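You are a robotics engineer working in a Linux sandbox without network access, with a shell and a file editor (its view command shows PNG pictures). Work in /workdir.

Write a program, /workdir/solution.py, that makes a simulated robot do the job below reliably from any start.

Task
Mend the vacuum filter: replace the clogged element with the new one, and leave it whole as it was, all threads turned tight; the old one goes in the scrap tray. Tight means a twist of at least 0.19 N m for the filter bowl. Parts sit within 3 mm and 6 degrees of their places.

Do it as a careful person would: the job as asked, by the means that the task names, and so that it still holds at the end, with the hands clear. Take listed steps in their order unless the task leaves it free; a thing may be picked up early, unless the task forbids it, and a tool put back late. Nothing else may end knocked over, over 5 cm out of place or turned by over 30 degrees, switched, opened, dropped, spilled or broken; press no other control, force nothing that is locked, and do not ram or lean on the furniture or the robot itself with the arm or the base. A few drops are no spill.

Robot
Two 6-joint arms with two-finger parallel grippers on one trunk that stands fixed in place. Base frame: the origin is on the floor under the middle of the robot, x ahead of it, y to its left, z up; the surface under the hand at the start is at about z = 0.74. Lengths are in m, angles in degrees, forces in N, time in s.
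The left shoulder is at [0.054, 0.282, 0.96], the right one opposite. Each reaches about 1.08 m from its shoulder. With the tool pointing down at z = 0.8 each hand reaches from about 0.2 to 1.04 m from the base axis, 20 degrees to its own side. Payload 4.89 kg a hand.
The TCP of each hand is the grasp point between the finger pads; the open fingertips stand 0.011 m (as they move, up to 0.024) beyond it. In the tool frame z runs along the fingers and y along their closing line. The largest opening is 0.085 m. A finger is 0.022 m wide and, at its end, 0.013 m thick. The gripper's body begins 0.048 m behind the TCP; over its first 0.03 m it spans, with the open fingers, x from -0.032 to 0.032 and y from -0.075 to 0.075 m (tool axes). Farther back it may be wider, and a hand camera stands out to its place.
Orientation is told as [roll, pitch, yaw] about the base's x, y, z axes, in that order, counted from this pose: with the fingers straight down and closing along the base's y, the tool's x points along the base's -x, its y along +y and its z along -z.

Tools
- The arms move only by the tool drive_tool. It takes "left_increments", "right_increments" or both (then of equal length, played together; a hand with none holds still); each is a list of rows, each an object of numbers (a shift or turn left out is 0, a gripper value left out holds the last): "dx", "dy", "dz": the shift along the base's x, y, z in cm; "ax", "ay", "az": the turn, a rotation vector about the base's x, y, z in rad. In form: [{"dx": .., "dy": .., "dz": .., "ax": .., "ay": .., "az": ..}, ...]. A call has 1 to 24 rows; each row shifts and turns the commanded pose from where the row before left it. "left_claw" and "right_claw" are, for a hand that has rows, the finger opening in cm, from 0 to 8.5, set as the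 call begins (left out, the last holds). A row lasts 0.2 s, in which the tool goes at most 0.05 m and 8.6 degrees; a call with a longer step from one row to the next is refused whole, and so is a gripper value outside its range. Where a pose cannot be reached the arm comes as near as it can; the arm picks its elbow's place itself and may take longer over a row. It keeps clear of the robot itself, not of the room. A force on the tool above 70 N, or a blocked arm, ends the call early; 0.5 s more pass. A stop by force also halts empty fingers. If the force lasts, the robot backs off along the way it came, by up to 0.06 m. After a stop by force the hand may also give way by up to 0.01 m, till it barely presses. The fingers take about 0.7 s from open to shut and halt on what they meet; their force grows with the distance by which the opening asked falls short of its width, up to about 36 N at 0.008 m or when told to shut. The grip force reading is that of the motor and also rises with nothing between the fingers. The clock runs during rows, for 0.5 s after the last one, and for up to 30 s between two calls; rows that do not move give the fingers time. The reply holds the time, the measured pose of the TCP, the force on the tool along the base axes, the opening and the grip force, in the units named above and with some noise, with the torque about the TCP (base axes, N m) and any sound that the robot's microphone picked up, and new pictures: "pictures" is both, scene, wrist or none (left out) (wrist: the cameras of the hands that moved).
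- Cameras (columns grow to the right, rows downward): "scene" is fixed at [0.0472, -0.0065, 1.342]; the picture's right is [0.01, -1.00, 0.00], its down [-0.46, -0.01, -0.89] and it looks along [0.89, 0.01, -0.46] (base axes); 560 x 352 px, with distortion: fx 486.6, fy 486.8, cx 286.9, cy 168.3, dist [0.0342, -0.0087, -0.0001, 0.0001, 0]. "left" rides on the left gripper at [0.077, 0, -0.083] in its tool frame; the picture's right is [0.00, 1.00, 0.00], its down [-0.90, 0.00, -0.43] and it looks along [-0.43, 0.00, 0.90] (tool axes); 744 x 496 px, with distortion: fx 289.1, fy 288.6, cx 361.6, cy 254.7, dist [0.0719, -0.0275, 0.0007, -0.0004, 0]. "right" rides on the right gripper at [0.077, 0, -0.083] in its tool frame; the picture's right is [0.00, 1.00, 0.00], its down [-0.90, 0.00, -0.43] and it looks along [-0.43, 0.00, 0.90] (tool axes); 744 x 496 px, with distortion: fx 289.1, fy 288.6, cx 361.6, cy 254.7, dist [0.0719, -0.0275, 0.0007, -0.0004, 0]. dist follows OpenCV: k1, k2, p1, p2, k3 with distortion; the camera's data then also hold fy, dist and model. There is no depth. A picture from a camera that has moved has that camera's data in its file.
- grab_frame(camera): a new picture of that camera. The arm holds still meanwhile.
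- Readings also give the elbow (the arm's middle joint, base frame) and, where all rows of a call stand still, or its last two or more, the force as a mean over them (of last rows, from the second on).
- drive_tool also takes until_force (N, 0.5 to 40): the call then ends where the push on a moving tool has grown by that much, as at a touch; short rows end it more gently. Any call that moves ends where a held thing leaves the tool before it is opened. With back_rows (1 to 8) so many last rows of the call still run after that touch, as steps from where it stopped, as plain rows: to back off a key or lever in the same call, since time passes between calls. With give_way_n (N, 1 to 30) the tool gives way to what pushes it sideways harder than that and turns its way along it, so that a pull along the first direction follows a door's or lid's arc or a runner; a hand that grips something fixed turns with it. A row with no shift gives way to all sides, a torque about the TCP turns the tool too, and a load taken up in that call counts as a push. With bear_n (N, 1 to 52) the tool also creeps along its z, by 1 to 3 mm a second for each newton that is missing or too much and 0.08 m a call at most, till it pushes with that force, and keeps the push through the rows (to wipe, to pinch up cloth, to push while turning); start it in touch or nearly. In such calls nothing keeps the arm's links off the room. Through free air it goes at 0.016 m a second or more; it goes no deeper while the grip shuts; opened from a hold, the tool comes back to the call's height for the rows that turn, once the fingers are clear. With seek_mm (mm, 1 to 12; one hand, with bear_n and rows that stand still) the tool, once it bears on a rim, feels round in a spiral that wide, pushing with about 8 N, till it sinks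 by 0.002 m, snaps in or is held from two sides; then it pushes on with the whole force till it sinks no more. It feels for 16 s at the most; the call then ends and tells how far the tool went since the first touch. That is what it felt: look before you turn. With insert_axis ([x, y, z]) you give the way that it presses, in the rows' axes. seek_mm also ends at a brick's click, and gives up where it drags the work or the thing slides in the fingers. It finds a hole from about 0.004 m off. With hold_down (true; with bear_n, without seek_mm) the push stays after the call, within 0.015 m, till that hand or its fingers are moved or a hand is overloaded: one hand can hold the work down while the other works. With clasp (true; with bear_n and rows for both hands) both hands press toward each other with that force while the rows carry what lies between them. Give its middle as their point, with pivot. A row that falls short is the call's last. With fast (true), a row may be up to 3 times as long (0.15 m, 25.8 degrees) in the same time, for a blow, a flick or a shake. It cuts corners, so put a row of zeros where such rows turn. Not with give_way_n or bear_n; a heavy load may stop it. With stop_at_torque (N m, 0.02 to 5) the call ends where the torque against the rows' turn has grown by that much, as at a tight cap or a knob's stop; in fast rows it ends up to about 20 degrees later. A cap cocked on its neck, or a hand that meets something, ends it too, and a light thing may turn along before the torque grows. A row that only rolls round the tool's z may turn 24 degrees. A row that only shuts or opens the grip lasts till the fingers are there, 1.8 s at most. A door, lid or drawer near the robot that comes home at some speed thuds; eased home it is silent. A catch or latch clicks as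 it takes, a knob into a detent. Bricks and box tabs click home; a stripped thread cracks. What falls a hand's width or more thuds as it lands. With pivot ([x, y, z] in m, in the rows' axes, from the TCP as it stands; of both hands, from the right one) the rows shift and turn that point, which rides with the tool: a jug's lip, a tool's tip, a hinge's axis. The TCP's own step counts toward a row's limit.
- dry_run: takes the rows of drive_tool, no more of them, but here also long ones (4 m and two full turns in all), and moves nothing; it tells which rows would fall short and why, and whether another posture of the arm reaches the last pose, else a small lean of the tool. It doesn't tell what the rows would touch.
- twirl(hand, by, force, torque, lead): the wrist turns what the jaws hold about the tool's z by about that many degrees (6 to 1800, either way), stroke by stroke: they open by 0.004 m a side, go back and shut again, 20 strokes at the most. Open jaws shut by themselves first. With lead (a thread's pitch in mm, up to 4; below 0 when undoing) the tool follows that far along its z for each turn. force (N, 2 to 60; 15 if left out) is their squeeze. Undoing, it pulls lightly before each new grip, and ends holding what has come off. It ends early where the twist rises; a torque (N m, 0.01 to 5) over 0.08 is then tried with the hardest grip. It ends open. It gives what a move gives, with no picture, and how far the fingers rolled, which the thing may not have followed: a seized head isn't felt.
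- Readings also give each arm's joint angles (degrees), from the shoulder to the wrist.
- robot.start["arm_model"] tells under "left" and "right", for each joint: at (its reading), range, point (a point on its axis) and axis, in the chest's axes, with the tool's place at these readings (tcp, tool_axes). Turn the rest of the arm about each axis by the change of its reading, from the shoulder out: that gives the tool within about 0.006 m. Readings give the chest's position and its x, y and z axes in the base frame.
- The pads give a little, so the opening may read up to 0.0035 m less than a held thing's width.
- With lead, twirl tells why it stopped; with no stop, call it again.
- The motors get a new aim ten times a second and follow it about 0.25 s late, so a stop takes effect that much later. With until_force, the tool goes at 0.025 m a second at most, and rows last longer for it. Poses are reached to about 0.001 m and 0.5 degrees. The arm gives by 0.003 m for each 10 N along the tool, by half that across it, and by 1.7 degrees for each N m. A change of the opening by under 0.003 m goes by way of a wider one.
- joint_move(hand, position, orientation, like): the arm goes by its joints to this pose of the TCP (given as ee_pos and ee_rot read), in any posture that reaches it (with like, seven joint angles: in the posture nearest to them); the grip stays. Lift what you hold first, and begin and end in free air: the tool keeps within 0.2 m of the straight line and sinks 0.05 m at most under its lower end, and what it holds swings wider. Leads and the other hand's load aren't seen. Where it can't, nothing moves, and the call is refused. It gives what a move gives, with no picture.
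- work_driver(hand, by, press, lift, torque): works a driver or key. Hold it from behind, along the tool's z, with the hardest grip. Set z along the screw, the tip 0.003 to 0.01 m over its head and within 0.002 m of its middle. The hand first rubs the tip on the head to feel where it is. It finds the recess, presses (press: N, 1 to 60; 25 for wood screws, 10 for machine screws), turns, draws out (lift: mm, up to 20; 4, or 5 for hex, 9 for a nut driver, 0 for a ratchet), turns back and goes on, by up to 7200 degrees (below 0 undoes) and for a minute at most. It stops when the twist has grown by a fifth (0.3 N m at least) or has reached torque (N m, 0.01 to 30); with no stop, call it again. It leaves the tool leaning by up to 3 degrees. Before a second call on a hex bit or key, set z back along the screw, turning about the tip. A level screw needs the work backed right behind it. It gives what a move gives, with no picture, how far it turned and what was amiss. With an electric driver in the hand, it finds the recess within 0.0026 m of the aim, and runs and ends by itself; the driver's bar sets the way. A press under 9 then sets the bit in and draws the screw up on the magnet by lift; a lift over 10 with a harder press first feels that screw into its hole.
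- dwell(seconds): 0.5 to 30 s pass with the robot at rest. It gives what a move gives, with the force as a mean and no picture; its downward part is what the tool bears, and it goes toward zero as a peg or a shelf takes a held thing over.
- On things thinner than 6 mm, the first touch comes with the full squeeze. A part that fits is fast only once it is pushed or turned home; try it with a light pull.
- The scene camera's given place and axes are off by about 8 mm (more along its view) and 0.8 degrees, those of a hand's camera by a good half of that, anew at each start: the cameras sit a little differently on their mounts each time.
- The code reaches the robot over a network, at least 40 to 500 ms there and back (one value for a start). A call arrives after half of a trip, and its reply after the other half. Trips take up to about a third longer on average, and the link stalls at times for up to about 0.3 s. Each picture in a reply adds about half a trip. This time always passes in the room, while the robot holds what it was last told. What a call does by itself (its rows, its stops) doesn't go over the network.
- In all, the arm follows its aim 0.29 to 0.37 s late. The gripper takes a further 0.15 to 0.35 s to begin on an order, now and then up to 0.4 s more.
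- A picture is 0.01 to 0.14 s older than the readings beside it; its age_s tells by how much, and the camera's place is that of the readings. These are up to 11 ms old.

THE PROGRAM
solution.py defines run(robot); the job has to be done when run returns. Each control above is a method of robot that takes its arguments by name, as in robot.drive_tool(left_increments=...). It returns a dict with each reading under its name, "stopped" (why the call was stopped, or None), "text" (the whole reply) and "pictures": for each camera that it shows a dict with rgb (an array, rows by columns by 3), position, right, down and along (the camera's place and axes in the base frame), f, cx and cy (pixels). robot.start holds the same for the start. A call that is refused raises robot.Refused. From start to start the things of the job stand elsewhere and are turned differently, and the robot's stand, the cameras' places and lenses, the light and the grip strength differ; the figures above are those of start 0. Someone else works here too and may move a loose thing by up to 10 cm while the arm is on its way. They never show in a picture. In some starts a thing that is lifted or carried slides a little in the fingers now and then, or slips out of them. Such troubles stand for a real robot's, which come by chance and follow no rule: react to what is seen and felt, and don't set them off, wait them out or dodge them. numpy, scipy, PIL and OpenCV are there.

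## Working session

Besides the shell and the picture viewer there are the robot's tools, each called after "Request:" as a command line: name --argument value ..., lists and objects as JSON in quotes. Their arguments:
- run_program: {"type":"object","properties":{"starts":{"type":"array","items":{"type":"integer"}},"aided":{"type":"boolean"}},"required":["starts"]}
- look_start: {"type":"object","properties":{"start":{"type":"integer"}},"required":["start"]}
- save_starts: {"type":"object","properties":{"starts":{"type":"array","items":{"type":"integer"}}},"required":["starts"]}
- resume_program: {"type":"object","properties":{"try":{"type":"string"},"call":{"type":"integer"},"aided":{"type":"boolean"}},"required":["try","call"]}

Start 0 reads:
clock: 0.0
left_ee_pos: [0.6189, 0.2614, 1.1154]
left_ee_rot: [0.0, 0.0, -0.1]
left_ft_force: [-0.4, 0.5, 0.1]
left_moment: [0.01, -0.02, -0.01]
left_finger_gap: 0.0852
left_grasp_force: 0.1
left_joint angles: [2.5, 10.0, 0.0, 83.1, 93.2, 90.0, 2.5]
left_elbow: [0.1346, 0.4092, 1.3765]
right_ee_pos: [0.5715, -0.2526, 1.0581]
right_ee_rot: [-0.1, -0.1, 0.0]
right_ft_force: [-0.4, 0.2, 0.0]
right_moment: [-0.01, 0.01, 0.02]
right_finger_gap: 0.0852
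right_grasp_force: 0.1
right_joint angles: [3.7, 5.2, 0.0, 97.0, 102.2, 90.0, 3.7]
right_elbow: [0.0984, -0.4107, 1.382]
chest position: [0.0002, -0.0005, 0.96]
chest axes: [[1.0, -0.0002, 0.0], [0.0002, 1.0, 0.0], [0.0, 0.0, 1.0]]
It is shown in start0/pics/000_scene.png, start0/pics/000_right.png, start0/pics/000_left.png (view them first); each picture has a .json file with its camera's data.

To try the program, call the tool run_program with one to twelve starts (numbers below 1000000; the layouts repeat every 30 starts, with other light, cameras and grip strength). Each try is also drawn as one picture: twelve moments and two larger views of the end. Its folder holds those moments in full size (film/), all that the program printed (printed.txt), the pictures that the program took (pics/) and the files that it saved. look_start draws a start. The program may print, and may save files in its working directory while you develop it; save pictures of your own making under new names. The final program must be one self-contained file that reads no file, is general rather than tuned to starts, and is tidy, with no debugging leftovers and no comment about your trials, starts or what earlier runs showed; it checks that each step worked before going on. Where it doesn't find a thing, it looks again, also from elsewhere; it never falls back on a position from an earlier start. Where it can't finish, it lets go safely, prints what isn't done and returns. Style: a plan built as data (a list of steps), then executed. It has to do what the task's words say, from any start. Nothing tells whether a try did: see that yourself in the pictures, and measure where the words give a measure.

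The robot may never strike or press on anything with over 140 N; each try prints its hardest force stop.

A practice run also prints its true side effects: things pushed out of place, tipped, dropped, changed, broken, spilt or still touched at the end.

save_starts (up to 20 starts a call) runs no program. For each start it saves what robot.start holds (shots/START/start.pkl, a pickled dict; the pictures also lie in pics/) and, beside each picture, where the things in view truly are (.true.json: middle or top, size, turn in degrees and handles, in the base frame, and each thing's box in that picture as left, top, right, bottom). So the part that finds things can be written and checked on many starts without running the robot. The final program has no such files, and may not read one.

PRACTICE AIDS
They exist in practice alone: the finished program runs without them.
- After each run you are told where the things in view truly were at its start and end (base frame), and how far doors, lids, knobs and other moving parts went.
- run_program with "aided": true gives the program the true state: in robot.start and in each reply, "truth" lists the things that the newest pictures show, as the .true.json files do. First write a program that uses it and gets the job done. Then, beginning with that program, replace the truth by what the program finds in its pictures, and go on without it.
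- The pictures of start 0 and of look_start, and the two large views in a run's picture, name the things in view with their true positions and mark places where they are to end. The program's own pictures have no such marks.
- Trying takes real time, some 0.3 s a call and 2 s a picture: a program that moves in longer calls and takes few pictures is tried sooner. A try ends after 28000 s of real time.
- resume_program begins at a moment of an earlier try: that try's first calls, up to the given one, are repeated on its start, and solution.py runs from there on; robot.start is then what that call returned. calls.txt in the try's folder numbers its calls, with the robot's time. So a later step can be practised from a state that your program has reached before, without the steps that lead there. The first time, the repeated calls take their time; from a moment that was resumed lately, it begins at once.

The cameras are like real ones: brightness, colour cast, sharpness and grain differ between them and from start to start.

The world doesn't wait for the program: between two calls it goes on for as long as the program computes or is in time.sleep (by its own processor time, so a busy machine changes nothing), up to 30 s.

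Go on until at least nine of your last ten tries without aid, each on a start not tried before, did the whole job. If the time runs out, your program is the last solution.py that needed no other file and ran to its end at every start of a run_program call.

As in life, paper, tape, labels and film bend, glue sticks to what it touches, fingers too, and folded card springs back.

```bash
cd /workdir; ls -laR . | head -50; for f in start0/pics/*.json; do echo $f; cat $f; echo; done; nproc; free -g; python3 -c "import cv2, scipy, numpy; print(cv2.__version__, scipy.__version__, numpy.__version__)"
```

```text
.:
total 16
drwxr-xr-x  4 agent agent 4096 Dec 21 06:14 .
drwxr-xr-x 22 root  root  4096 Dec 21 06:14 ..
drwxr-xr-x  2 agent agent 4096 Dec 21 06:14 pics
drwxr-xr-x  3 agent agent 4096 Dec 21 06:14 start0

./pics:
total 8
drwxr-xr-x 2 agent agent 4096 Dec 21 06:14 .
drwxr-xr-x 4 agent agent 4096 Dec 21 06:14 ..

./start0:
total 12
drwxr-xr-x 3 agent agent 4096 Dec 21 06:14 .
drwxr-xr-x 4 agent agent 4096 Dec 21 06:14 ..
drwxr-xr-x 2 agent agent 4096 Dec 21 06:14 pics

./start0/pics:
total 1080
drwxr-xr-x 2 agent agent   4096 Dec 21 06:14 .
drwxr-xr-x 3 agent agent   4096 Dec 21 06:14 ..
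-rw-r--r-- 1 agent agent    272 Jan  1  1970 000_left.json
-rw-r--r-- 1 agent agent 396233 Jan  1  1970 000_left.png
-rw-r--r-- 1 agent agent    277 Jan  1  1970 000_right.json
-rw-r--r-- 1 agent agent 400983 Jan  1  1970 000_right.png
-rw-r--r-- 1 agent agent    274 Jan  1  1970 000_scene.json
-rw-r--r-- 1 agent agent 286420 Jan  1  1970 000_scene.png
start0/pics/000_left.json
{"position": [0.5435, 0.2613, 1.1998], "right": [0.0001, 1.0, 0.0002], "down": [0.903, -0.0001, 0.4298], "along": [0.4298, 0.0002, -0.903], "f": 289.1, "cx": 361.6, "cy": 254.7, "fy": 288.6, "dist": [0.0719, -0.0275, 0.0007, -0.0004, 0], "model": "radial", "age_s": 0.025}
start0/pics/000_right.json
{"position": [0.4938, -0.2518, 1.1412], "right": [0.0013, 1.0, -0.0005], "down": [0.9025, -0.0009, 0.4305], "along": [0.4305, -0.0011, -0.9025], "f": 289.1, "cx": 361.6, "cy": 254.7, "fy": 288.6, "dist": [0.0719, -0.0275, 0.0007, -0.0004, 0], "model": "radial", "age_s": 0.025}
start0/pics/000_scene.json
{"position": [0.0472, -0.0065, 1.342], "right": [0.0117, -0.9999, 0.0], "down": [-0.4636, -0.0054, -0.886], "along": [0.886, 0.0104, -0.4637], "f": 486.6, "cx": 286.9, "cy": 168.3, "fy": 486.8, "dist": [0.0342, -0.0087, -0.0001, 0.0001, 0], "model": "radial", "age_s": 0.08}
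2
               total        used        free      shared  buff/cache   available
Mem:               3           0           3           0           0           3
Swap:              0           0           0
4.12.0 1.16.1 2.3.5
```

View /workdir/start0/pics/000_scene.png

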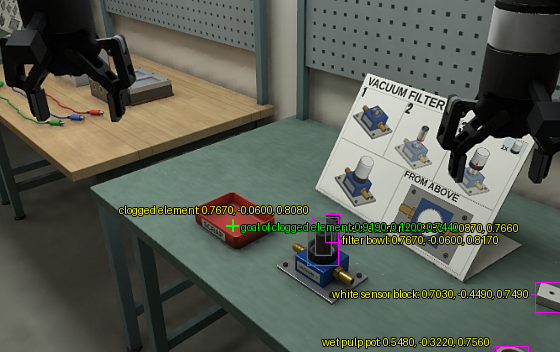

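View /workdir/start0/pics/000_right.png

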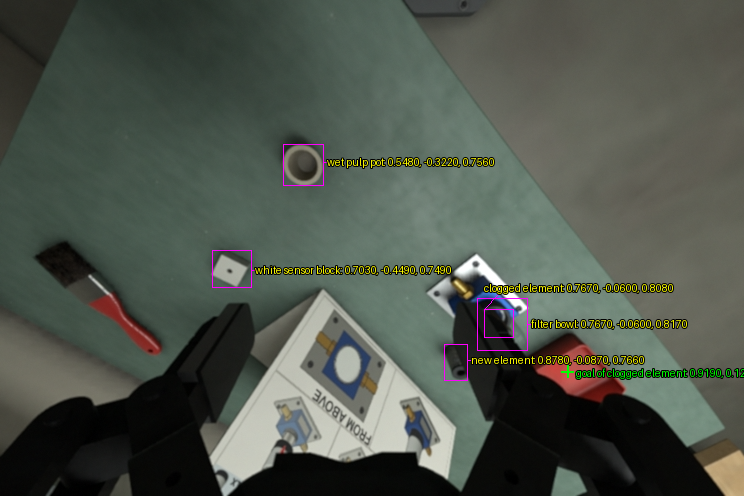

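View /workdir/start0/pics/000_left.png

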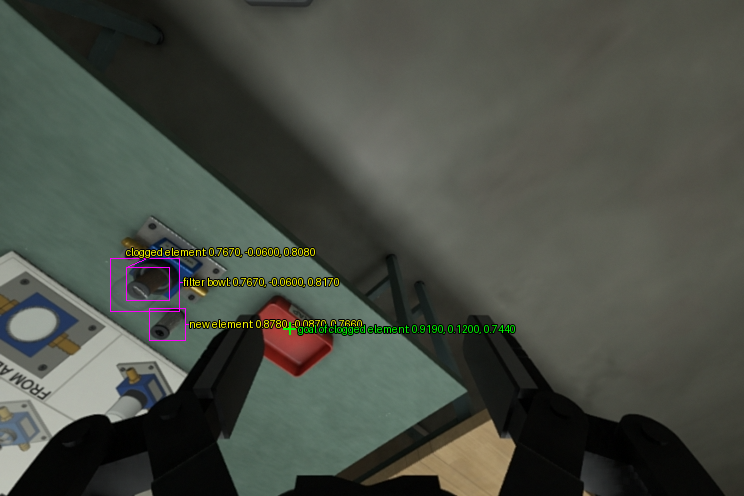

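Request:
save_starts --starts '[0,1,2,3,4,5,6,7,8,9,10,11,12,13,14,15,16,17,18,19]'

```text
shots/0: start.pkl, pics/000_scene.true.json, pics/000_right.true.json, pics/000_left.true.json
shots/1: start.pkl, pics/000_scene.true.json, pics/000_right.true.json, pics/000_left.true.json
shots/2: start.pkl, pics/000_scene.true.json, pics/000_right.true.json, pics/000_left.true.json
shots/3: start.pkl, pics/000_scene.true.json, pics/000_right.true.json, pics/000_left.true.json
shots/4: start.pkl, pics/000_scene.true.json, pics/000_right.true.json, pics/000_left.true.json
shots/5: start.pkl, pics/000_scene.true.json, pics/000_right.true.json, pics/000_left.true.json
shots/6: start.pkl, pics/000_scene.true.json, pics/000_right.true.json, pics/000_left.true.json
shots/7: start.pkl, pics/000_scene.true.json, pics/000_right.true.json, pics/000_left.true.json
shots/8: start.pkl, pics/000_scene.true.json, pics/000_right.true.json, pics/000_left.true.json
shots/9: start.pkl, pics/000_scene.true.json, pics/000_right.true.json, pics/000_left.true.json
shots/10: start.pkl, pics/000_scene.true.json, pics/000_right.true.json, pics/000_left.true.json
shots/11: start.pkl, pics/000_scene.true.json, pics/000_right.true.json, pics/000_left.true.json
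shots/12: start.pkl, pics/000_scene.true.json, pics/000_right.true.json, pics/000_left.true.json
shots/13: start.pkl, pics/000_scene.true.json, pics/000_right.true.json, pics/000_left.true.json
shots/14: start.pkl, pics/000_scene.true.json, pics/000_right.true.json, pics/000_left.true.json
shots/15: start.pkl, pics/000_scene.true.json, pics/000_right.true.json, pics/000_left.true.json
shots/16: start.pkl, pics/000_scene.true.json, pics/000_right.true.json, pics/000_left.true.json
shots/17: start.pkl, pics/000_scene.true.json, pics/000_right.true.json, pics/000_left.true.json
shots/18: start.pkl, pics/000_scene.true.json, pics/000_right.true.json, pics/000_left.true.json
shots/19: start.pkl, pics/000_scene.true.json, pics/000_right.true.json, pics/000_left.true.json
```

```bash
cd /workdir; ls shots/0 shots/0/pics; cat shots/0/pics/000_scene.true.json; echo; cat shots/0/pics/000_left.true.json; echo; python3 -c "
import pickle
s=pickle.load(open('shots/0/start.pkl','rb'))
for k,v in s.items():
    if k=='pictures':
        for c,p in v.items(): print(c,{a:(b if a!='rgb' else b.shape) for a,b in p.items()})
    else: print(k,':',v)
"
```

```text
shots/0:
pics
start.pkl

shots/0/pics:
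000_left.json
000_left.png
000_left.true.json
000_right.json
000_right.png
000_right.true.json
000_scene.json
000_scene.png
000_scene.true.json
{"time_s": 0.0, "things": [{"name": "new element", "centre": [0.878, -0.087, 0.766], "size": [0.03, 0.03, 0.052], "yaw": 84.0, "tilt": 0, "foot_top_z": [0.74, 0.792], "box": [325, 214, 341, 242]}, {"name": "filter bowl", "centre": [0.767, -0.06, 0.817], "size": [0.057, 0.057, 0.07], "yaw": -135.0, "tilt": 0, "foot_top_z": [0.782, 0.852], "box": [307, 217, 338, 265]}, {"name": "clogged element", "centre": [0.767, -0.06, 0.808], "size": [0.03, 0.03, 0.052], "yaw": -135.0, "tilt": 0, "foot_top_z": [0.782, 0.834], "box": [315, 227, 331, 255]}, {"name": "scrap", "top": [0.919, 0.12, 0.744], "size": [0.144, 0.104], "yaw": -135.0}, {"name": "wet pulp pot", "centre": [0.548, -0.322, 0.756], "size": [0.048, 0.048, 0.032], "yaw": -148.0, "tilt": 0, "foot_top_z": [0.74, 0.772], "box": [496, 346, 528, 355]}, {"name": "white sensor block", "centre": [0.703, -0.449, 0.749], "size": [0.04, 0.04, 0.018], "yaw": -33.0, "tilt": 0, "foot_top_z": [0.74, 0.758], "box": [535, 282, 568, 312]}]}
{"time_s": 0.0, "things": [{"name": "new element", "centre": [0.878, -0.087, 0.766], "size": [0.03, 0.03, 0.052], "yaw": 84.0, "tilt": 0, "foot_top_z": [0.74, 0.792], "box": [149, 308, 185, 340]}, {"name": "filter bowl", "centre": [0.767, -0.06, 0.817], "size": [0.057, 0.057, 0.07], "yaw": -135.0, "tilt": 0, "foot_top_z": [0.782, 0.852], "box": [110, 258, 179, 311]}, {"name": "clogged element", "centre": [0.767, -0.06, 0.808], "size": [0.03, 0.03, 0.052], "yaw": -135.0, "tilt": 0, "foot_top_z": [0.782, 0.834], "box": [126, 267, 169, 300]}, {"name": "scrap", "top": [0.919, 0.12, 0.744], "size": [0.144, 0.104], "yaw": -135.0}, {"name": "wet pulp pot", "centre": [0.548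, -0.322, 0.756], "size": [0.048, 0.048, 0.032], "yaw": -148.0, "tilt": 0, "foot_top_z": [0.74, 0.772]}, {"name": "white sensor block", "centre": [0.703, -0.449, 0.749], "size": [0.04, 0.04, 0.018], "yaw": -33.0, "tilt": 0, "foot_top_z": [0.74, 0.758]}]}
stopped : None
text : clock: 0.0
left_ee_pos: [0.6189, 0.2614, 1.1154]
left_ee_rot: [0.0, 0.0, -0.1]
left_ft_force: [-0.4, 0.5, 0.1]
left_moment: [0.01, -0.02, -0.01]
left_finger_gap: 0.0852
left_grasp_force: 0.1
left_joint angles: [2.5, 10.0, 0.0, 83.1, 93.2, 90.0, 2.5]
left_elbow: [0.1346, 0.4092, 1.3765]
right_ee_pos: [0.5715, -0.2526, 1.0581]
right_ee_rot: [-0.1, -0.1, 0.0]
right_ft_force: [-0.4, 0.2, 0.0]
right_moment: [-0.01, 0.01, 0.02]
right_finger_gap: 0.0852
right_grasp_force: 0.1
right_joint angles: [3.7, 5.2, 0.0, 97.0, 102.2, 90.0, 3.7]
right_elbow: [0.0984, -0.4107, 1.382]
chest position: [0.0002, -0.0005, 0.96]
chest axes: [[1.0, -0.0002, 0.0], [0.0002, 1.0, 0.0], [0.0, 0.0, 1.0]]
clock : 0.0
left_ee_pos : [0.6189, 0.2614, 1.1154]
left_ee_rot : [0.0, 0.0, -0.1]
left_ft_force : [-0.4, 0.5, 0.1]
left_moment : [0.01, -0.02, -0.01]
left_finger_gap : 0.0852
left_grasp_force : 0.1
left_joint angles : [2.5, 10.0, 0.0, 83.1, 93.2, 90.0, 2.5]
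left_elbow : [0.1346, 0.4092, 1.3765]
right_ee_pos : [0.5715, -0.2526, 1.0581]
right_ee_rot : [-0.1, -0.1, 0.0]
right_ft_force : [-0.4, 0.2, 0.0]
right_moment : [-0.01, 0.01, 0.02]
right_finger_gap : 0.0852
right_grasp_force : 0.1
right_joint angles : [3.7, 5.2, 0.0, 97.0, 102.2, 90.0, 3.7]
right_elbow : [0.0984, -0.4107, 1.382]
chest position : [0.0002, -0.0005, 0.96]
chest axes : [[1.0, -0.0002, 0.0], [0.0002, 1.0, 0.0], [0.0, 0.0, 1.0]]
scene {'position': array([ 0.0472, -0.0065,  1.342 ]), 'right': array([ 0.0117, -0.9999,  0.    ]), 'down': array([-0.4636, -0.0054, -0.886 ]), 'along': array([ 0.886 ,  0.0104, -0.4637]), 'f': 486.6, 'cx': 286.9, 'cy': 168.3, 'fy': 486.8, 'dist': array([ 0.0342, -0.0087, -0.0001,  0.0001,  0.    ]), 'model': 'radial', 'age_s': 0.08, 'rgb': (352, 560, 3)}
right {'position': array([ 0.4938, -0.2518,  1.1412]), 'right': array([ 1.3e-03,  1.0e+00, -5.0e-04]), 'down': array([ 9.025e-01, -9.000e-04,  4.305e-01]), 'along': array([ 0.4305, -0.0011, -0.9025]), 'f': 289.1, 'cx': 361.6, 'cy': 254.7, 'fy': 288.6, 'dist': array([ 0.0719, -0.0275,  0.0007, -0.0004,  0.    ]), 'model': 'radial', 'age_s': 0.025, 'rgb': (496, 744, 3)}
left {'position': array([0.5435, 0.2613, 1.1998]), 'right': array([1.e-04, 1.e+00, 2.e-04]), 'down': array([ 9.030e-01, -1.000e-04,  4.298e-01]), 'along': array([ 4.298e-01,  2.000e-04, -9.030e-01]), 'f': 289.1, 'cx': 361.6, 'cy': 254.7, 'fy': 288.6, 'dist': array([ 0.0719, -0.0275,  0.0007, -0.0004,  0.    ]), 'model': 'radial', 'age_s': 0.025, 'rgb': (496, 744, 3)}
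```

```bash
cd /workdir; mkdir -p dev; cat > dev/mont.py <<'E'
import pickle, numpy as np, cv2, json, sys
def load(i): return pickle.load(open(f'/workdir/shots/{i}/start.pkl','rb'))
if __name__=='__main__':
  for name,ids in (('a',range(0,9)),('b',range(9,18))):
    ims=[]
    for i in ids:
        im=load(i)['pictures']['scene']['rgb'][:,:,::-1].copy()
        im=cv2.resize(im,(560,352))
        cv2.putText(im,str(i),(5,20),0,0.7,(0,255,255),2)
        ims.append(im)
    cv2.imwrite(f'dev/scene_{name}.png',np.vstack([np.hstack(ims[r*3:r*3+3]) for r in range(3)]))
E
python3 dev/mont.py; python3 - <<'E'
import json,pickle
for i in range(20):
    s=pickle.load(open(f'/workdir/shots/{i}/start.pkl','rb'))
    th={}
    for c in ('scene','left','right'):
        for t in json.load(open(f'/workdir/shots/{i}/pics/000_{c}.true.json'))['things']:
            th[t['name']]=t
    print(i,'L',s['left_ee_pos'],'R',s['right_ee_pos'],s['chest position'],{c:(p['rgb'].shape[:2],p['f']) for c,p in s['pictures'].items()})
    for n,t in th.items():
        print('     ',n,t.get('centre',t.get('top')),t['size'],t['yaw'],t.get('tilt'),t.get('foot_top_z'))
E
```

```text
0 L [0.6189, 0.2614, 1.1154] R [0.5715, -0.2526, 1.0581] [0.0002, -0.0005, 0.96] {'scene': ((352, 560), 486.6), 'right': ((496, 744), 289.1), 'left': ((496, 744), 289.1)}
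      new element [0.878, -0.087, 0.766] [0.03, 0.03, 0.052] 84.0 0 [0.74, 0.792]
      filter bowl [0.767, -0.06, 0.817] [0.057, 0.057, 0.07] -135.0 0 [0.782, 0.852]
      clogged element [0.767, -0.06, 0.808] [0.03, 0.03, 0.052] -135.0 0 [0.782, 0.834]
      scrap [0.919, 0.12, 0.744] [0.144, 0.104] -135.0 None None
      wet pulp pot [0.548, -0.322, 0.756] [0.048, 0.048, 0.032] -148.0 0 [0.74, 0.772]
      white sensor block [0.703, -0.449, 0.749] [0.04, 0.04, 0.018] -33.0 0 [0.74, 0.758]
1 L [0.5504, 0.2634, 1.123] R [0.5286, -0.1879, 1.1064] [-0.0003, -0.0003, 0.9597] {'scene': ((352, 560), 390.5), 'right': ((496, 744), 289.1), 'left': ((496, 744), 289.1)}
      new element [0.335, -0.189, 0.766] [0.03, 0.03, 0.052] -168.0 0 [0.74, 0.792]
      filter bowl [0.385, 0.0, 0.817] [0.057, 0.057, 0.07] -90.0 0 [0.782, 0.852]
      clogged element [0.385, 0.0, 0.808] [0.03, 0.03, 0.052] -90.0 0 [0.782, 0.834]
      scrap [0.365, 0.235, 0.744] [0.144, 0.104] -90.0 None None
      filter leaflet [0.575, 0.006, 0.873] [0.42, 0.193, 0.265] -80.0 0 [0.74, 1.005]
      white sensor block [0.615, -0.32, 0.749] [0.04, 0.04, 0.018] 12.0 0 [0.74, 0.758]
      wet pulp pot [0.415, -0.34, 0.756] [0.048, 0.048, 0.032] -103.0 0 [0.74, 0.772]
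      scrap tray [0.365, 0.235, 0.757] [0.15, 0.11, 0.035] -90.0 0 [0.74, 0.775]
2 L [0.5629, 0.4104, 1.1355] R [0.5571, -0.0611, 1.0871] [0.0003, -0.0, 0.9595] {'scene': ((352, 560), 483.1), 'right': ((496, 744), 289.1), 'left': ((496, 744), 289.1)}
      new element [0.6, -0.012, 0.766] [0.03, 0.03, 0.052] 106.0 0 [0.74, 0.792]
      filter bowl [0.485, 0.1, 0.817] [0.057, 0.057, 0.07] -90.0 0 [0.782, 0.852]
      clogged element [0.485, 0.1, 0.808] [0.03, 0.03, 0.052] -90.0 0 [0.782, 0.834]
      scrap [0.465, 0.335, 0.744] [0.144, 0.104] -90.0 None None
      filter leaflet [0.762, 0.065, 0.873] [0.42, 0.193, 0.265] -91.0 0 [0.74, 1.005]
      wet pulp pot [0.515, -0.24, 0.756] [0.048, 0.048, 0.032] -103.0 0 [0.74, 0.772]
      white sensor block [0.715, -0.22, 0.749] [0.04, 0.04, 0.018] 12.0 0 [0.74, 0.758]
      scrap tray [0.465, 0.335, 0.757] [0.15, 0.11, 0.035] -90.0 0 [0.74, 0.775]
3 L [0.5117, 0.2268, 1.1356] R [0.5149, -0.2211, 1.0931] [0.0, -0.0, 0.9602] {'scene': ((352, 560), 486.6), 'right': ((496, 744), 289.1), 'left': ((496, 744), 289.1)}
      new element [0.638, -0.107, 0.766] [0.03, 0.03, 0.052] 88.0 0 [0.74, 0.792]
      filter bowl [0.767, -0.06, 0.817] [0.057, 0.057, 0.07] -135.0 0 [0.782, 0.852]
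      clogged element [0.767, -0.06, 0.808] [0.03, 0.03, 0.052] -135.0 0 [0.782, 0.834]
      scrap [0.919, 0.12, 0.744] [0.144, 0.104] -135.0 None None
      wet pulp pot [0.548, -0.322, 0.756] [0.048, 0.048, 0.032] -148.0 0 [0.74, 0.772]
4 L [0.524, 0.197, 1.1266] R [0.6302, -0.2369, 1.0419] [0.0009, 0.0, 0.9599] {'scene': ((352, 560), 434.7), 'right': ((496, 744), 289.1), 'left': ((496, 744), 289.1)}
      new element [0.285, -0.22, 0.766] [0.03, 0.03, 0.052] 157.0 0 [0.74, 0.792]
      filter bowl [0.385, 0.0, 0.817] [0.057, 0.057, 0.07] -90.0 0 [0.782, 0.852]
      clogged element [0.385, 0.0, 0.808] [0.03, 0.03, 0.052] -90.0 0 [0.782, 0.834]
      scrap [0.365, 0.235, 0.744] [0.144, 0.104] -90.0 None None
      white sensor block [0.615, -0.32, 0.749] [0.04, 0.04, 0.018] 12.0 0 [0.74, 0.758]
      filter leaflet [0.567, -0.023, 0.873] [0.42, 0.193, 0.265] -95.0 0 [0.74, 1.005]
      wet pulp pot [0.415, -0.34, 0.756] [0.048, 0.048, 0.032] -103.0 0 [0.74, 0.772]
      paint brush [0.805, -0.42, 0.748] [0.22, 0.051, 0.017] -110.0 0 [0.74, 0.757]
      scrap tray [0.365, 0.235, 0.757] [0.15, 0.11, 0.035] -90.0 0 [0.74, 0.775]
5 L [0.548, 0.1189, 1.0695] R [0.5759, -0.3365, 1.0498] [0.0009, 0.0007, 0.9608] {'scene': ((352, 560), 486.6), 'right': ((496, 744), 289.1), 'left': ((496, 744), 289.1)}
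      new element [0.512, -0.146, 0.766] [0.03, 0.03, 0.052] 146.0 0 [0.74, 0.792]
      filter bowl [0.385, -0.1, 0.817] [0.057, 0.057, 0.07] -90.0 0 [0.782, 0.852]
      clogged element [0.385, -0.1, 0.808] [0.03, 0.03, 0.052] -90.0 0 [0.782, 0.834]
      scrap [0.365, 0.135, 0.744] [0.144, 0.104] -90.0 None None
      white sensor block [0.615, -0.42, 0.749] [0.04, 0.04, 0.018] 12.0 0 [0.74, 0.758]
      filter leaflet [0.701, -0.101, 0.873] [0.42, 0.193, 0.265] -97.0 0 [0.74, 1.005]
      wet pulp pot [0.415, -0.44, 0.756] [0.048, 0.048, 0.032] -103.0 0 [0.74, 0.772]
      scrap tray [0.365, 0.135, 0.757] [0.15, 0.11, 0.035] -90.0 0 [0.74, 0.775]
      paint brush [0.805, -0.52, 0.748] [0.22, 0.051, 0.017] -110.0 0 [0.74, 0.757]
6 L [0.576, 0.1386, 1.1206] R [0.6214, -0.2744, 1.0271] [-0.0003, -0.0, 0.9601] {'scene': ((352, 560), 486.6), 'right': ((496, 744), 289.1), 'left': ((496, 744), 289.1)}
      new element [0.397, 0.014, 0.766] [0.03, 0.03, 0.052] -93.0 0 [0.74, 0.792]
      filter bowl [0.435, -0.1, 0.817] [0.057, 0.057, 0.07] -90.0 0 [0.782, 0.852]
      clogged element [0.435, -0.1, 0.808] [0.03, 0.03, 0.052] -90.0 0 [0.782, 0.834]
      scrap [0.415, 0.135, 0.744] [0.144, 0.104] -90.0 None None
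      white sensor block [0.665, -0.42, 0.749] [0.04, 0.04, 0.018] 12.0 0 [0.74, 0.758]
      filter leaflet [0.681, -0.014, 0.873] [0.42, 0.193, 0.265] -101.0 0 [0.74, 1.005]
      wet pulp pot [0.465, -0.44, 0.756] [0.048, 0.048, 0.032] -103.0 0 [0.74, 0.772]
      scrap tray [0.415, 0.135, 0.757] [0.15, 0.11, 0.035] -90.0 0 [0.74, 0.775]
      paint brush [0.855, -0.52, 0.748] [0.22, 0.051, 0.017] -110.0 0 [0.74, 0.757]
7 L [0.5052, 0.2423, 1.08] R [0.6572, -0.2512, 1.0689] [0.0003, -0.0001, 0.9603] {'scene': ((352, 560), 486.6), 'right': ((496, 744), 289.1), 'left': ((496, 744), 289.1)}
      new element [0.439, -0.216, 0.766] [0.03, 0.03, 0.052] -74.0 0 [0.74, 0.792]
      filter bowl [0.435, 0.0, 0.817] [0.057, 0.057, 0.07] -90.0 0 [0.782, 0.852]
      clogged element [0.435, 0.0, 0.808] [0.03, 0.03, 0.052] -90.0 0 [0.782, 0.834]
      scrap [0.415, 0.235, 0.744] [0.144, 0.104] -90.0 None None
      white sensor block [0.665, -0.32, 0.749] [0.04, 0.04, 0.018] 12.0 0 [0.74, 0.758]
      scrap tray [0.415, 0.235, 0.757] [0.15, 0.11, 0.035] -90.0 0 [0.74, 0.775]
      filter leaflet [0.639, 0.008, 0.873] [0.42, 0.193, 0.265] -88.0 0 [0.74, 1.005]
      wet pulp pot [0.465, -0.34, 0.756] [0.048, 0.048, 0.032] -103.0 0 [0.74, 0.772]
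      paint brush [0.855, -0.42, 0.748] [0.22, 0.051, 0.017] -110.0 0 [0.74, 0.757]
8 L [0.5947, 0.2216, 1.0832] R [0.538, -0.1569, 1.0664] [-0.0006, -0.001, 0.9601] {'scene': ((352, 560), 407.7), 'right': ((496, 744), 289.1), 'left': ((496, 744), 289.1)}
      new element [0.447, -0.124, 0.766] [0.03, 0.03, 0.052] 70.0 0 [0.74, 0.792]
      filter bowl [0.485, 0.0, 0.817] [0.057, 0.057, 0.07] -90.0 0 [0.782, 0.852]
      clogged element [0.485, 0.0, 0.808] [0.03, 0.03, 0.052] -90.0 0 [0.782, 0.834]
      scrap [0.465, 0.235, 0.744] [0.144, 0.104] -90.0 None None
      scrap tray [0.465, 0.235, 0.757] [0.15, 0.11, 0.035] -90.0 0 [0.74, 0.775]
      wet pulp pot [0.515, -0.34, 0.756] [0.048, 0.048, 0.032] -103.0 0 [0.74, 0.772]
      filter leaflet [0.788, 0.012, 0.873] [0.42, 0.193, 0.265] -97.0 0 [0.74, 1.005]
      white sensor block [0.715, -0.32, 0.749] [0.04, 0.04, 0.018] 12.0 0 [0.74, 0.758]
9 L [0.6289, 0.2827, 1.103] R [0.6327, -0.3213, 1.036] [-0.0001, 0.0005, 0.9606] {'scene': ((352, 560), 471.6), 'right': ((496, 744), 289.1), 'left': ((496, 744), 289.1)}
      filter bowl [0.435, -0.05, 0.817] [0.057, 0.057, 0.07] -90.0 0 [0.782, 0.852]
      clogged element [0.435, -0.05, 0.808] [0.03, 0.03, 0.052] -90.0 0 [0.782, 0.834]
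      scrap [0.415, 0.185, 0.744] [0.144, 0.104] -90.0 None None
      white sensor block [0.665, -0.37, 0.749] [0.04, 0.04, 0.018] 12.0 0 [0.74, 0.758]
      wet pulp pot [0.465, -0.39, 0.756] [0.048, 0.048, 0.032] -103.0 0 [0.74, 0.772]
      filter leaflet [0.66, 0.022, 0.873] [0.42, 0.193, 0.265] -104.0 0 [0.74, 1.005]
      paint brush [0.855, -0.47, 0.748] [0.22, 0.051, 0.017] -110.0 0 [0.74, 0.757]
      scrap tray [0.415, 0.185, 0.757] [0.15, 0.11, 0.035] -90.0 0 [0.74, 0.775]
10 L [0.5791, 0.2297, 1.0288] R [0.6299, -0.27, 1.0767] [0.0003, 0.0007, 0.9595] {'scene': ((352, 560), 475.9), 'right': ((496, 744), 289.1), 'left': ((496, 744), 289.1)}
      new element [0.475, -0.199, 0.766] [0.03, 0.03, 0.052] -93.0 0 [0.74, 0.792]
      filter bowl [0.435, -0.05, 0.817] [0.057, 0.057, 0.07] -90.0 0 [0.782, 0.852]
      clogged element [0.435, -0.05, 0.808] [0.03, 0.03, 0.052] -90.0 0 [0.782, 0.834]
      scrap [0.415, 0.185, 0.744] [0.144, 0.104] -90.0 None None
      filter leaflet [0.719, 0.061, 0.873] [0.42, 0.193, 0.265] -83.0 0 [0.74, 1.005]
      scrap tray [0.415, 0.185, 0.757] [0.15, 0.11, 0.035] -90.0 0 [0.74, 0.775]
      white sensor block [0.665, -0.37, 0.749] [0.04, 0.04, 0.018] 12.0 0 [0.74, 0.758]
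      wet pulp pot [0.465, -0.39, 0.756] [0.048, 0.048, 0.032] -103.0 0 [0.74, 0.772]
      paint brush [0.855, -0.47, 0.748] [0.22, 0.051, 0.017] -110.0 0 [0.74, 0.757]
11 L [0.5344, 0.171, 1.0826] R [0.5383, -0.3567, 1.1325] [0.0016, -0.0006, 0.9594] {'scene': ((352, 560), 374.5), 'right': ((496, 744), 289.1), 'left': ((496, 744), 289.1)}
      new element [0.462, -0.257, 0.766] [0.03, 0.03, 0.052] -109.0 0 [0.74, 0.792]
      filter bowl [0.485, -0.1, 0.817] [0.057, 0.057, 0.07] -90.0 0 [0.782, 0.852]
      clogged element [0.485, -0.1, 0.808] [0.03, 0.03, 0.052] -90.0 0 [0.782, 0.834]
      scrap [0.465, 0.135, 0.744] [0.144, 0.104] -90.0 None None
      scrap tray [0.465, 0.135, 0.757] [0.15, 0.11, 0.035] -90.0 0 [0.74, 0.775]
      filter leaflet [0.701, -0.042, 0.873] [0.42, 0.193, 0.265] -82.0 0 [0.74, 1.005]
      wet pulp pot [0.515, -0.44, 0.756] [0.048, 0.048, 0.032] -103.0 0 [0.74, 0.772]
      white sensor block [0.715, -0.42, 0.749] [0.04, 0.04, 0.018] 12.0 0 [0.74, 0.758]
12 L [0.539, 0.1526, 1.0993] R [0.6035, -0.4182, 1.039] [0.0, -0.0007, 0.9596] {'scene': ((352, 560), 462.1), 'right': ((496, 744), 289.1), 'left': ((496, 744), 289.1)}
      new element [0.418, -0.319, 0.766] [0.03, 0.03, 0.052] 177.0 0 [0.74, 0.792]
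      filter bowl [0.385, -0.05, 0.817] [0.057, 0.057, 0.07] -90.0 0 [0.782, 0.852]
      clogged element [0.385, -0.05, 0.808] [0.03, 0.03, 0.052] -90.0 0 [0.782, 0.834]
      scrap [0.365, 0.185, 0.744] [0.144, 0.104] -90.0 None None
      white sensor block [0.615, -0.37, 0.749] [0.04, 0.04, 0.018] 12.0 0 [0.74, 0.758]
      filter leaflet [0.574, 0.014, 0.873] [0.42, 0.193, 0.265] -95.0 0 [0.74, 1.005]
      wet pulp pot [0.415, -0.39, 0.756] [0.048, 0.048, 0.032] -103.0 0 [0.74, 0.772]
      paint brush [0.805, -0.47, 0.748] [0.22, 0.051, 0.017] -110.0 0 [0.74, 0.757]
      scrap tray [0.365, 0.185, 0.757] [0.15, 0.11, 0.035] -90.0 0 [0.74, 0.775]
13 L [0.5399, 0.2669, 1.0592] R [0.5814, -0.2198, 1.103] [0.0005, 0.0006, 0.9591] {'scene': ((352, 560), 456.2), 'right': ((496, 744), 289.1), 'left': ((496, 744), 289.1)}
      new element [0.353, -0.219, 0.766] [0.03, 0.03, 0.052] 97.0 0 [0.74, 0.792]
      filter bowl [0.385, 0.05, 0.817] [0.057, 0.057, 0.07] -90.0 0 [0.782, 0.852]
      clogged element [0.385, 0.05, 0.808] [0.03, 0.03, 0.052] -90.0 0 [0.782, 0.834]
      scrap [0.365, 0.285, 0.744] [0.144, 0.104] -90.0 None None
      filter leaflet [0.58, 0.098, 0.873] [0.42, 0.193, 0.265] -87.0 0 [0.74, 1.005]
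      scrap tray [0.365, 0.285, 0.757] [0.15, 0.11, 0.035] -90.0 0 [0.74, 0.775]
      white sensor block [0.615, -0.27, 0.749] [0.04, 0.04, 0.018] 12.0 0 [0.74, 0.758]
      wet pulp pot [0.415, -0.29, 0.756] [0.048, 0.048, 0.032] -103.0 0 [0.74, 0.772]
      paint brush [0.805, -0.37, 0.748] [0.22, 0.051, 0.017] -110.0 0 [0.74, 0.757]
14 L [0.514, 0.2241, 1.131] R [0.514, -0.2269, 1.0898] [-0.0003, 0.0004, 0.9592] {'scene': ((352, 560), 393.7), 'right': ((496, 744), 289.1), 'left': ((496, 744), 289.1)}
      new element [0.419, -0.226, 0.766] [0.03, 0.03, 0.052] -153.0 0 [0.74, 0.792]
      filter bowl [0.385, 0.0, 0.817] [0.057, 0.057, 0.07] -90.0 0 [0.782, 0.852]
      clogged element [0.385, 0.0, 0.808] [0.03, 0.03, 0.052] -90.0 0 [0.782, 0.834]
      scrap [0.365, 0.235, 0.744] [0.144, 0.104] -90.0 None None
      wet pulp pot [0.415, -0.34, 0.756] [0.048, 0.048, 0.032] -103.0 0 [0.74, 0.772]
      filter leaflet [0.646, -0.012, 0.873] [0.42, 0.193, 0.265] -90.0 0 [0.74, 1.005]
      white sensor block [0.615, -0.32, 0.749] [0.04, 0.04, 0.018] 12.0 0 [0.74, 0.758]
      scrap tray [0.365, 0.235, 0.757] [0.15, 0.11, 0.035] -90.0 0 [0.74, 0.775]
15 L [0.5228, 0.2018, 1.0988] R [0.5965, -0.3144, 1.1358] [-0.0004, 0.0006, 0.9603] {'scene': ((352, 560), 374.1), 'right': ((496, 744), 289.1), 'left': ((496, 744), 289.1)}
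      new element [0.524, -0.162, 0.766] [0.03, 0.03, 0.052] -156.0 0 [0.74, 0.792]
      filter bowl [0.435, -0.05, 0.817] [0.057, 0.057, 0.07] -90.0 0 [0.782, 0.852]
      clogged element [0.435, -0.05, 0.808] [0.03, 0.03, 0.052] -90.0 0 [0.782, 0.834]
      scrap [0.415, 0.185, 0.744] [0.144, 0.104] -90.0 None None
      scrap tray [0.415, 0.185, 0.757] [0.15, 0.11, 0.035] -90.0 0 [0.74, 0.775]
      white sensor block [0.665, -0.37, 0.749] [0.04, 0.04, 0.018] 12.0 0 [0.74, 0.758]
      filter leaflet [0.709, -0.039, 0.873] [0.42, 0.193, 0.265] -89.0 0 [0.74, 1.005]
      wet pulp pot [0.465, -0.39, 0.756] [0.048, 0.048, 0.032] -103.0 0 [0.74, 0.772]
16 L [0.5232, 0.2007, 1.0486] R [0.6343, -0.2744, 1.0596] [0.0002, 0.0004, 0.9589] {'scene': ((352, 560), 459.7), 'right': ((496, 744), 289.1), 'left': ((496, 744), 289.1)}
      new element [0.903, -0.057, 0.766] [0.03, 0.03, 0.052] 79.0 0 [0.74, 0.792]
      filter bowl [0.767, -0.06, 0.817] [0.057, 0.057, 0.07] -135.0 0 [0.782, 0.852]
      clogged element [0.767, -0.06, 0.808] [0.03, 0.03, 0.052] -135.0 0 [0.782, 0.834]
      scrap [0.919, 0.12, 0.744] [0.144, 0.104] -135.0 None None
      wet pulp pot [0.548, -0.322, 0.756] [0.048, 0.048, 0.032] -148.0 0 [0.74, 0.772]
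      white sensor block [0.703, -0.449, 0.749] [0.04, 0.04, 0.018] -33.0 0 [0.74, 0.758]
      filter leaflet [0.957, -0.331, 0.873] [0.42, 0.193, 0.265] -128.0 0 [0.74, 1.005]
17 L [0.5335, 0.2642, 1.0418] R [0.5932, -0.1544, 1.1164] [0.0009, 0.0008, 0.9604] {'scene': ((352, 560), 420.3), 'right': ((496, 744), 289.1), 'left': ((496, 744), 289.1)}
      filter bowl [0.385, 0.05, 0.817] [0.057, 0.057, 0.07] -90.0 0 [0.782, 0.852]
      clogged element [0.385, 0.05, 0.808] [0.03, 0.03, 0.052] -90.0 0 [0.782, 0.834]
      scrap [0.365, 0.285, 0.744] [0.144, 0.104] -90.0 None None
      filter leaflet [0.579, 0.164, 0.873] [0.42, 0.193, 0.265] -86.0 0 [0.74, 1.005]
      scrap tray [0.365, 0.285, 0.757] [0.15, 0.11, 0.035] -90.0 0 [0.74, 0.775]
      white sensor block [0.615, -0.27, 0.749] [0.04, 0.04, 0.018] 12.0 0 [0.74, 0.758]
      wet pulp pot [0.415, -0.29, 0.756] [0.048, 0.048, 0.032] -103.0 0 [0.74, 0.772]
18 L [0.5605, 0.2803, 1.0455] R [0.6424, -0.1762, 1.0727] [-0.001, 0.0001, 0.9602] {'scene': ((352, 560), 486.6), 'right': ((496, 744), 289.1), 'left': ((496, 744), 289.1)}
      new element [0.514, -0.029, 0.766] [0.03, 0.03, 0.052] -130.0 0 [0.74, 0.792]
      filter bowl [0.435, 0.0, 0.817] [0.057, 0.057, 0.07] -90.0 0 [0.782, 0.852]
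      clogged element [0.435, 0.0, 0.808] [0.03, 0.03, 0.052] -90.0 0 [0.782, 0.834]
      scrap [0.415, 0.235, 0.744] [0.144, 0.104] -90.0 None None
      filter leaflet [0.691, -0.014, 0.873] [0.42, 0.193, 0.265] -96.0 0 [0.74, 1.005]
      scrap tray [0.415, 0.235, 0.757] [0.15, 0.11, 0.035] -90.0 0 [0.74, 0.775]
      white sensor block [0.665, -0.32, 0.749] [0.04, 0.04, 0.018] 12.0 0 [0.74, 0.758]
      wet pulp pot [0.465, -0.34, 0.756] [0.048, 0.048, 0.032] -103.0 0 [0.74, 0.772]
19 L [0.5839, 0.2857, 1.0774] R [0.4954, -0.2616, 1.0688] [-0.0003, -0.0004, 0.9601] {'scene': ((352, 560), 486.6), 'right': ((496, 744), 289.1), 'left': ((496, 744), 289.1)}
      new element [0.384, -0.258, 0.766] [0.03, 0.03, 0.052] -16.0 0 [0.74, 0.792]
      filter bowl [0.385, 0.0, 0.817] [0.057, 0.057, 0.07] -90.0 0 [0.782, 0.852]
      clogged element [0.385, 0.0, 0.808] [0.03, 0.03, 0.052] -90.0 0 [0.782, 0.834]
      filter leaflet [0.592, 0.117, 0.873] [0.42, 0.193, 0.265] -93.0 0 [0.74, 1.005]
      wet pulp pot [0.415, -0.34, 0.756] [0.048, 0.048, 0.032] -103.0 0 [0.74, 0.772]
      white sensor block [0.615, -0.32, 0.749] [0.04, 0.04, 0.018] 12.0 0 [0.74, 0.758]
      scrap tray [0.365, 0.235, 0.757] [0.15, 0.11, 0.035] -90.0 0 [0.74, 0.775]
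```

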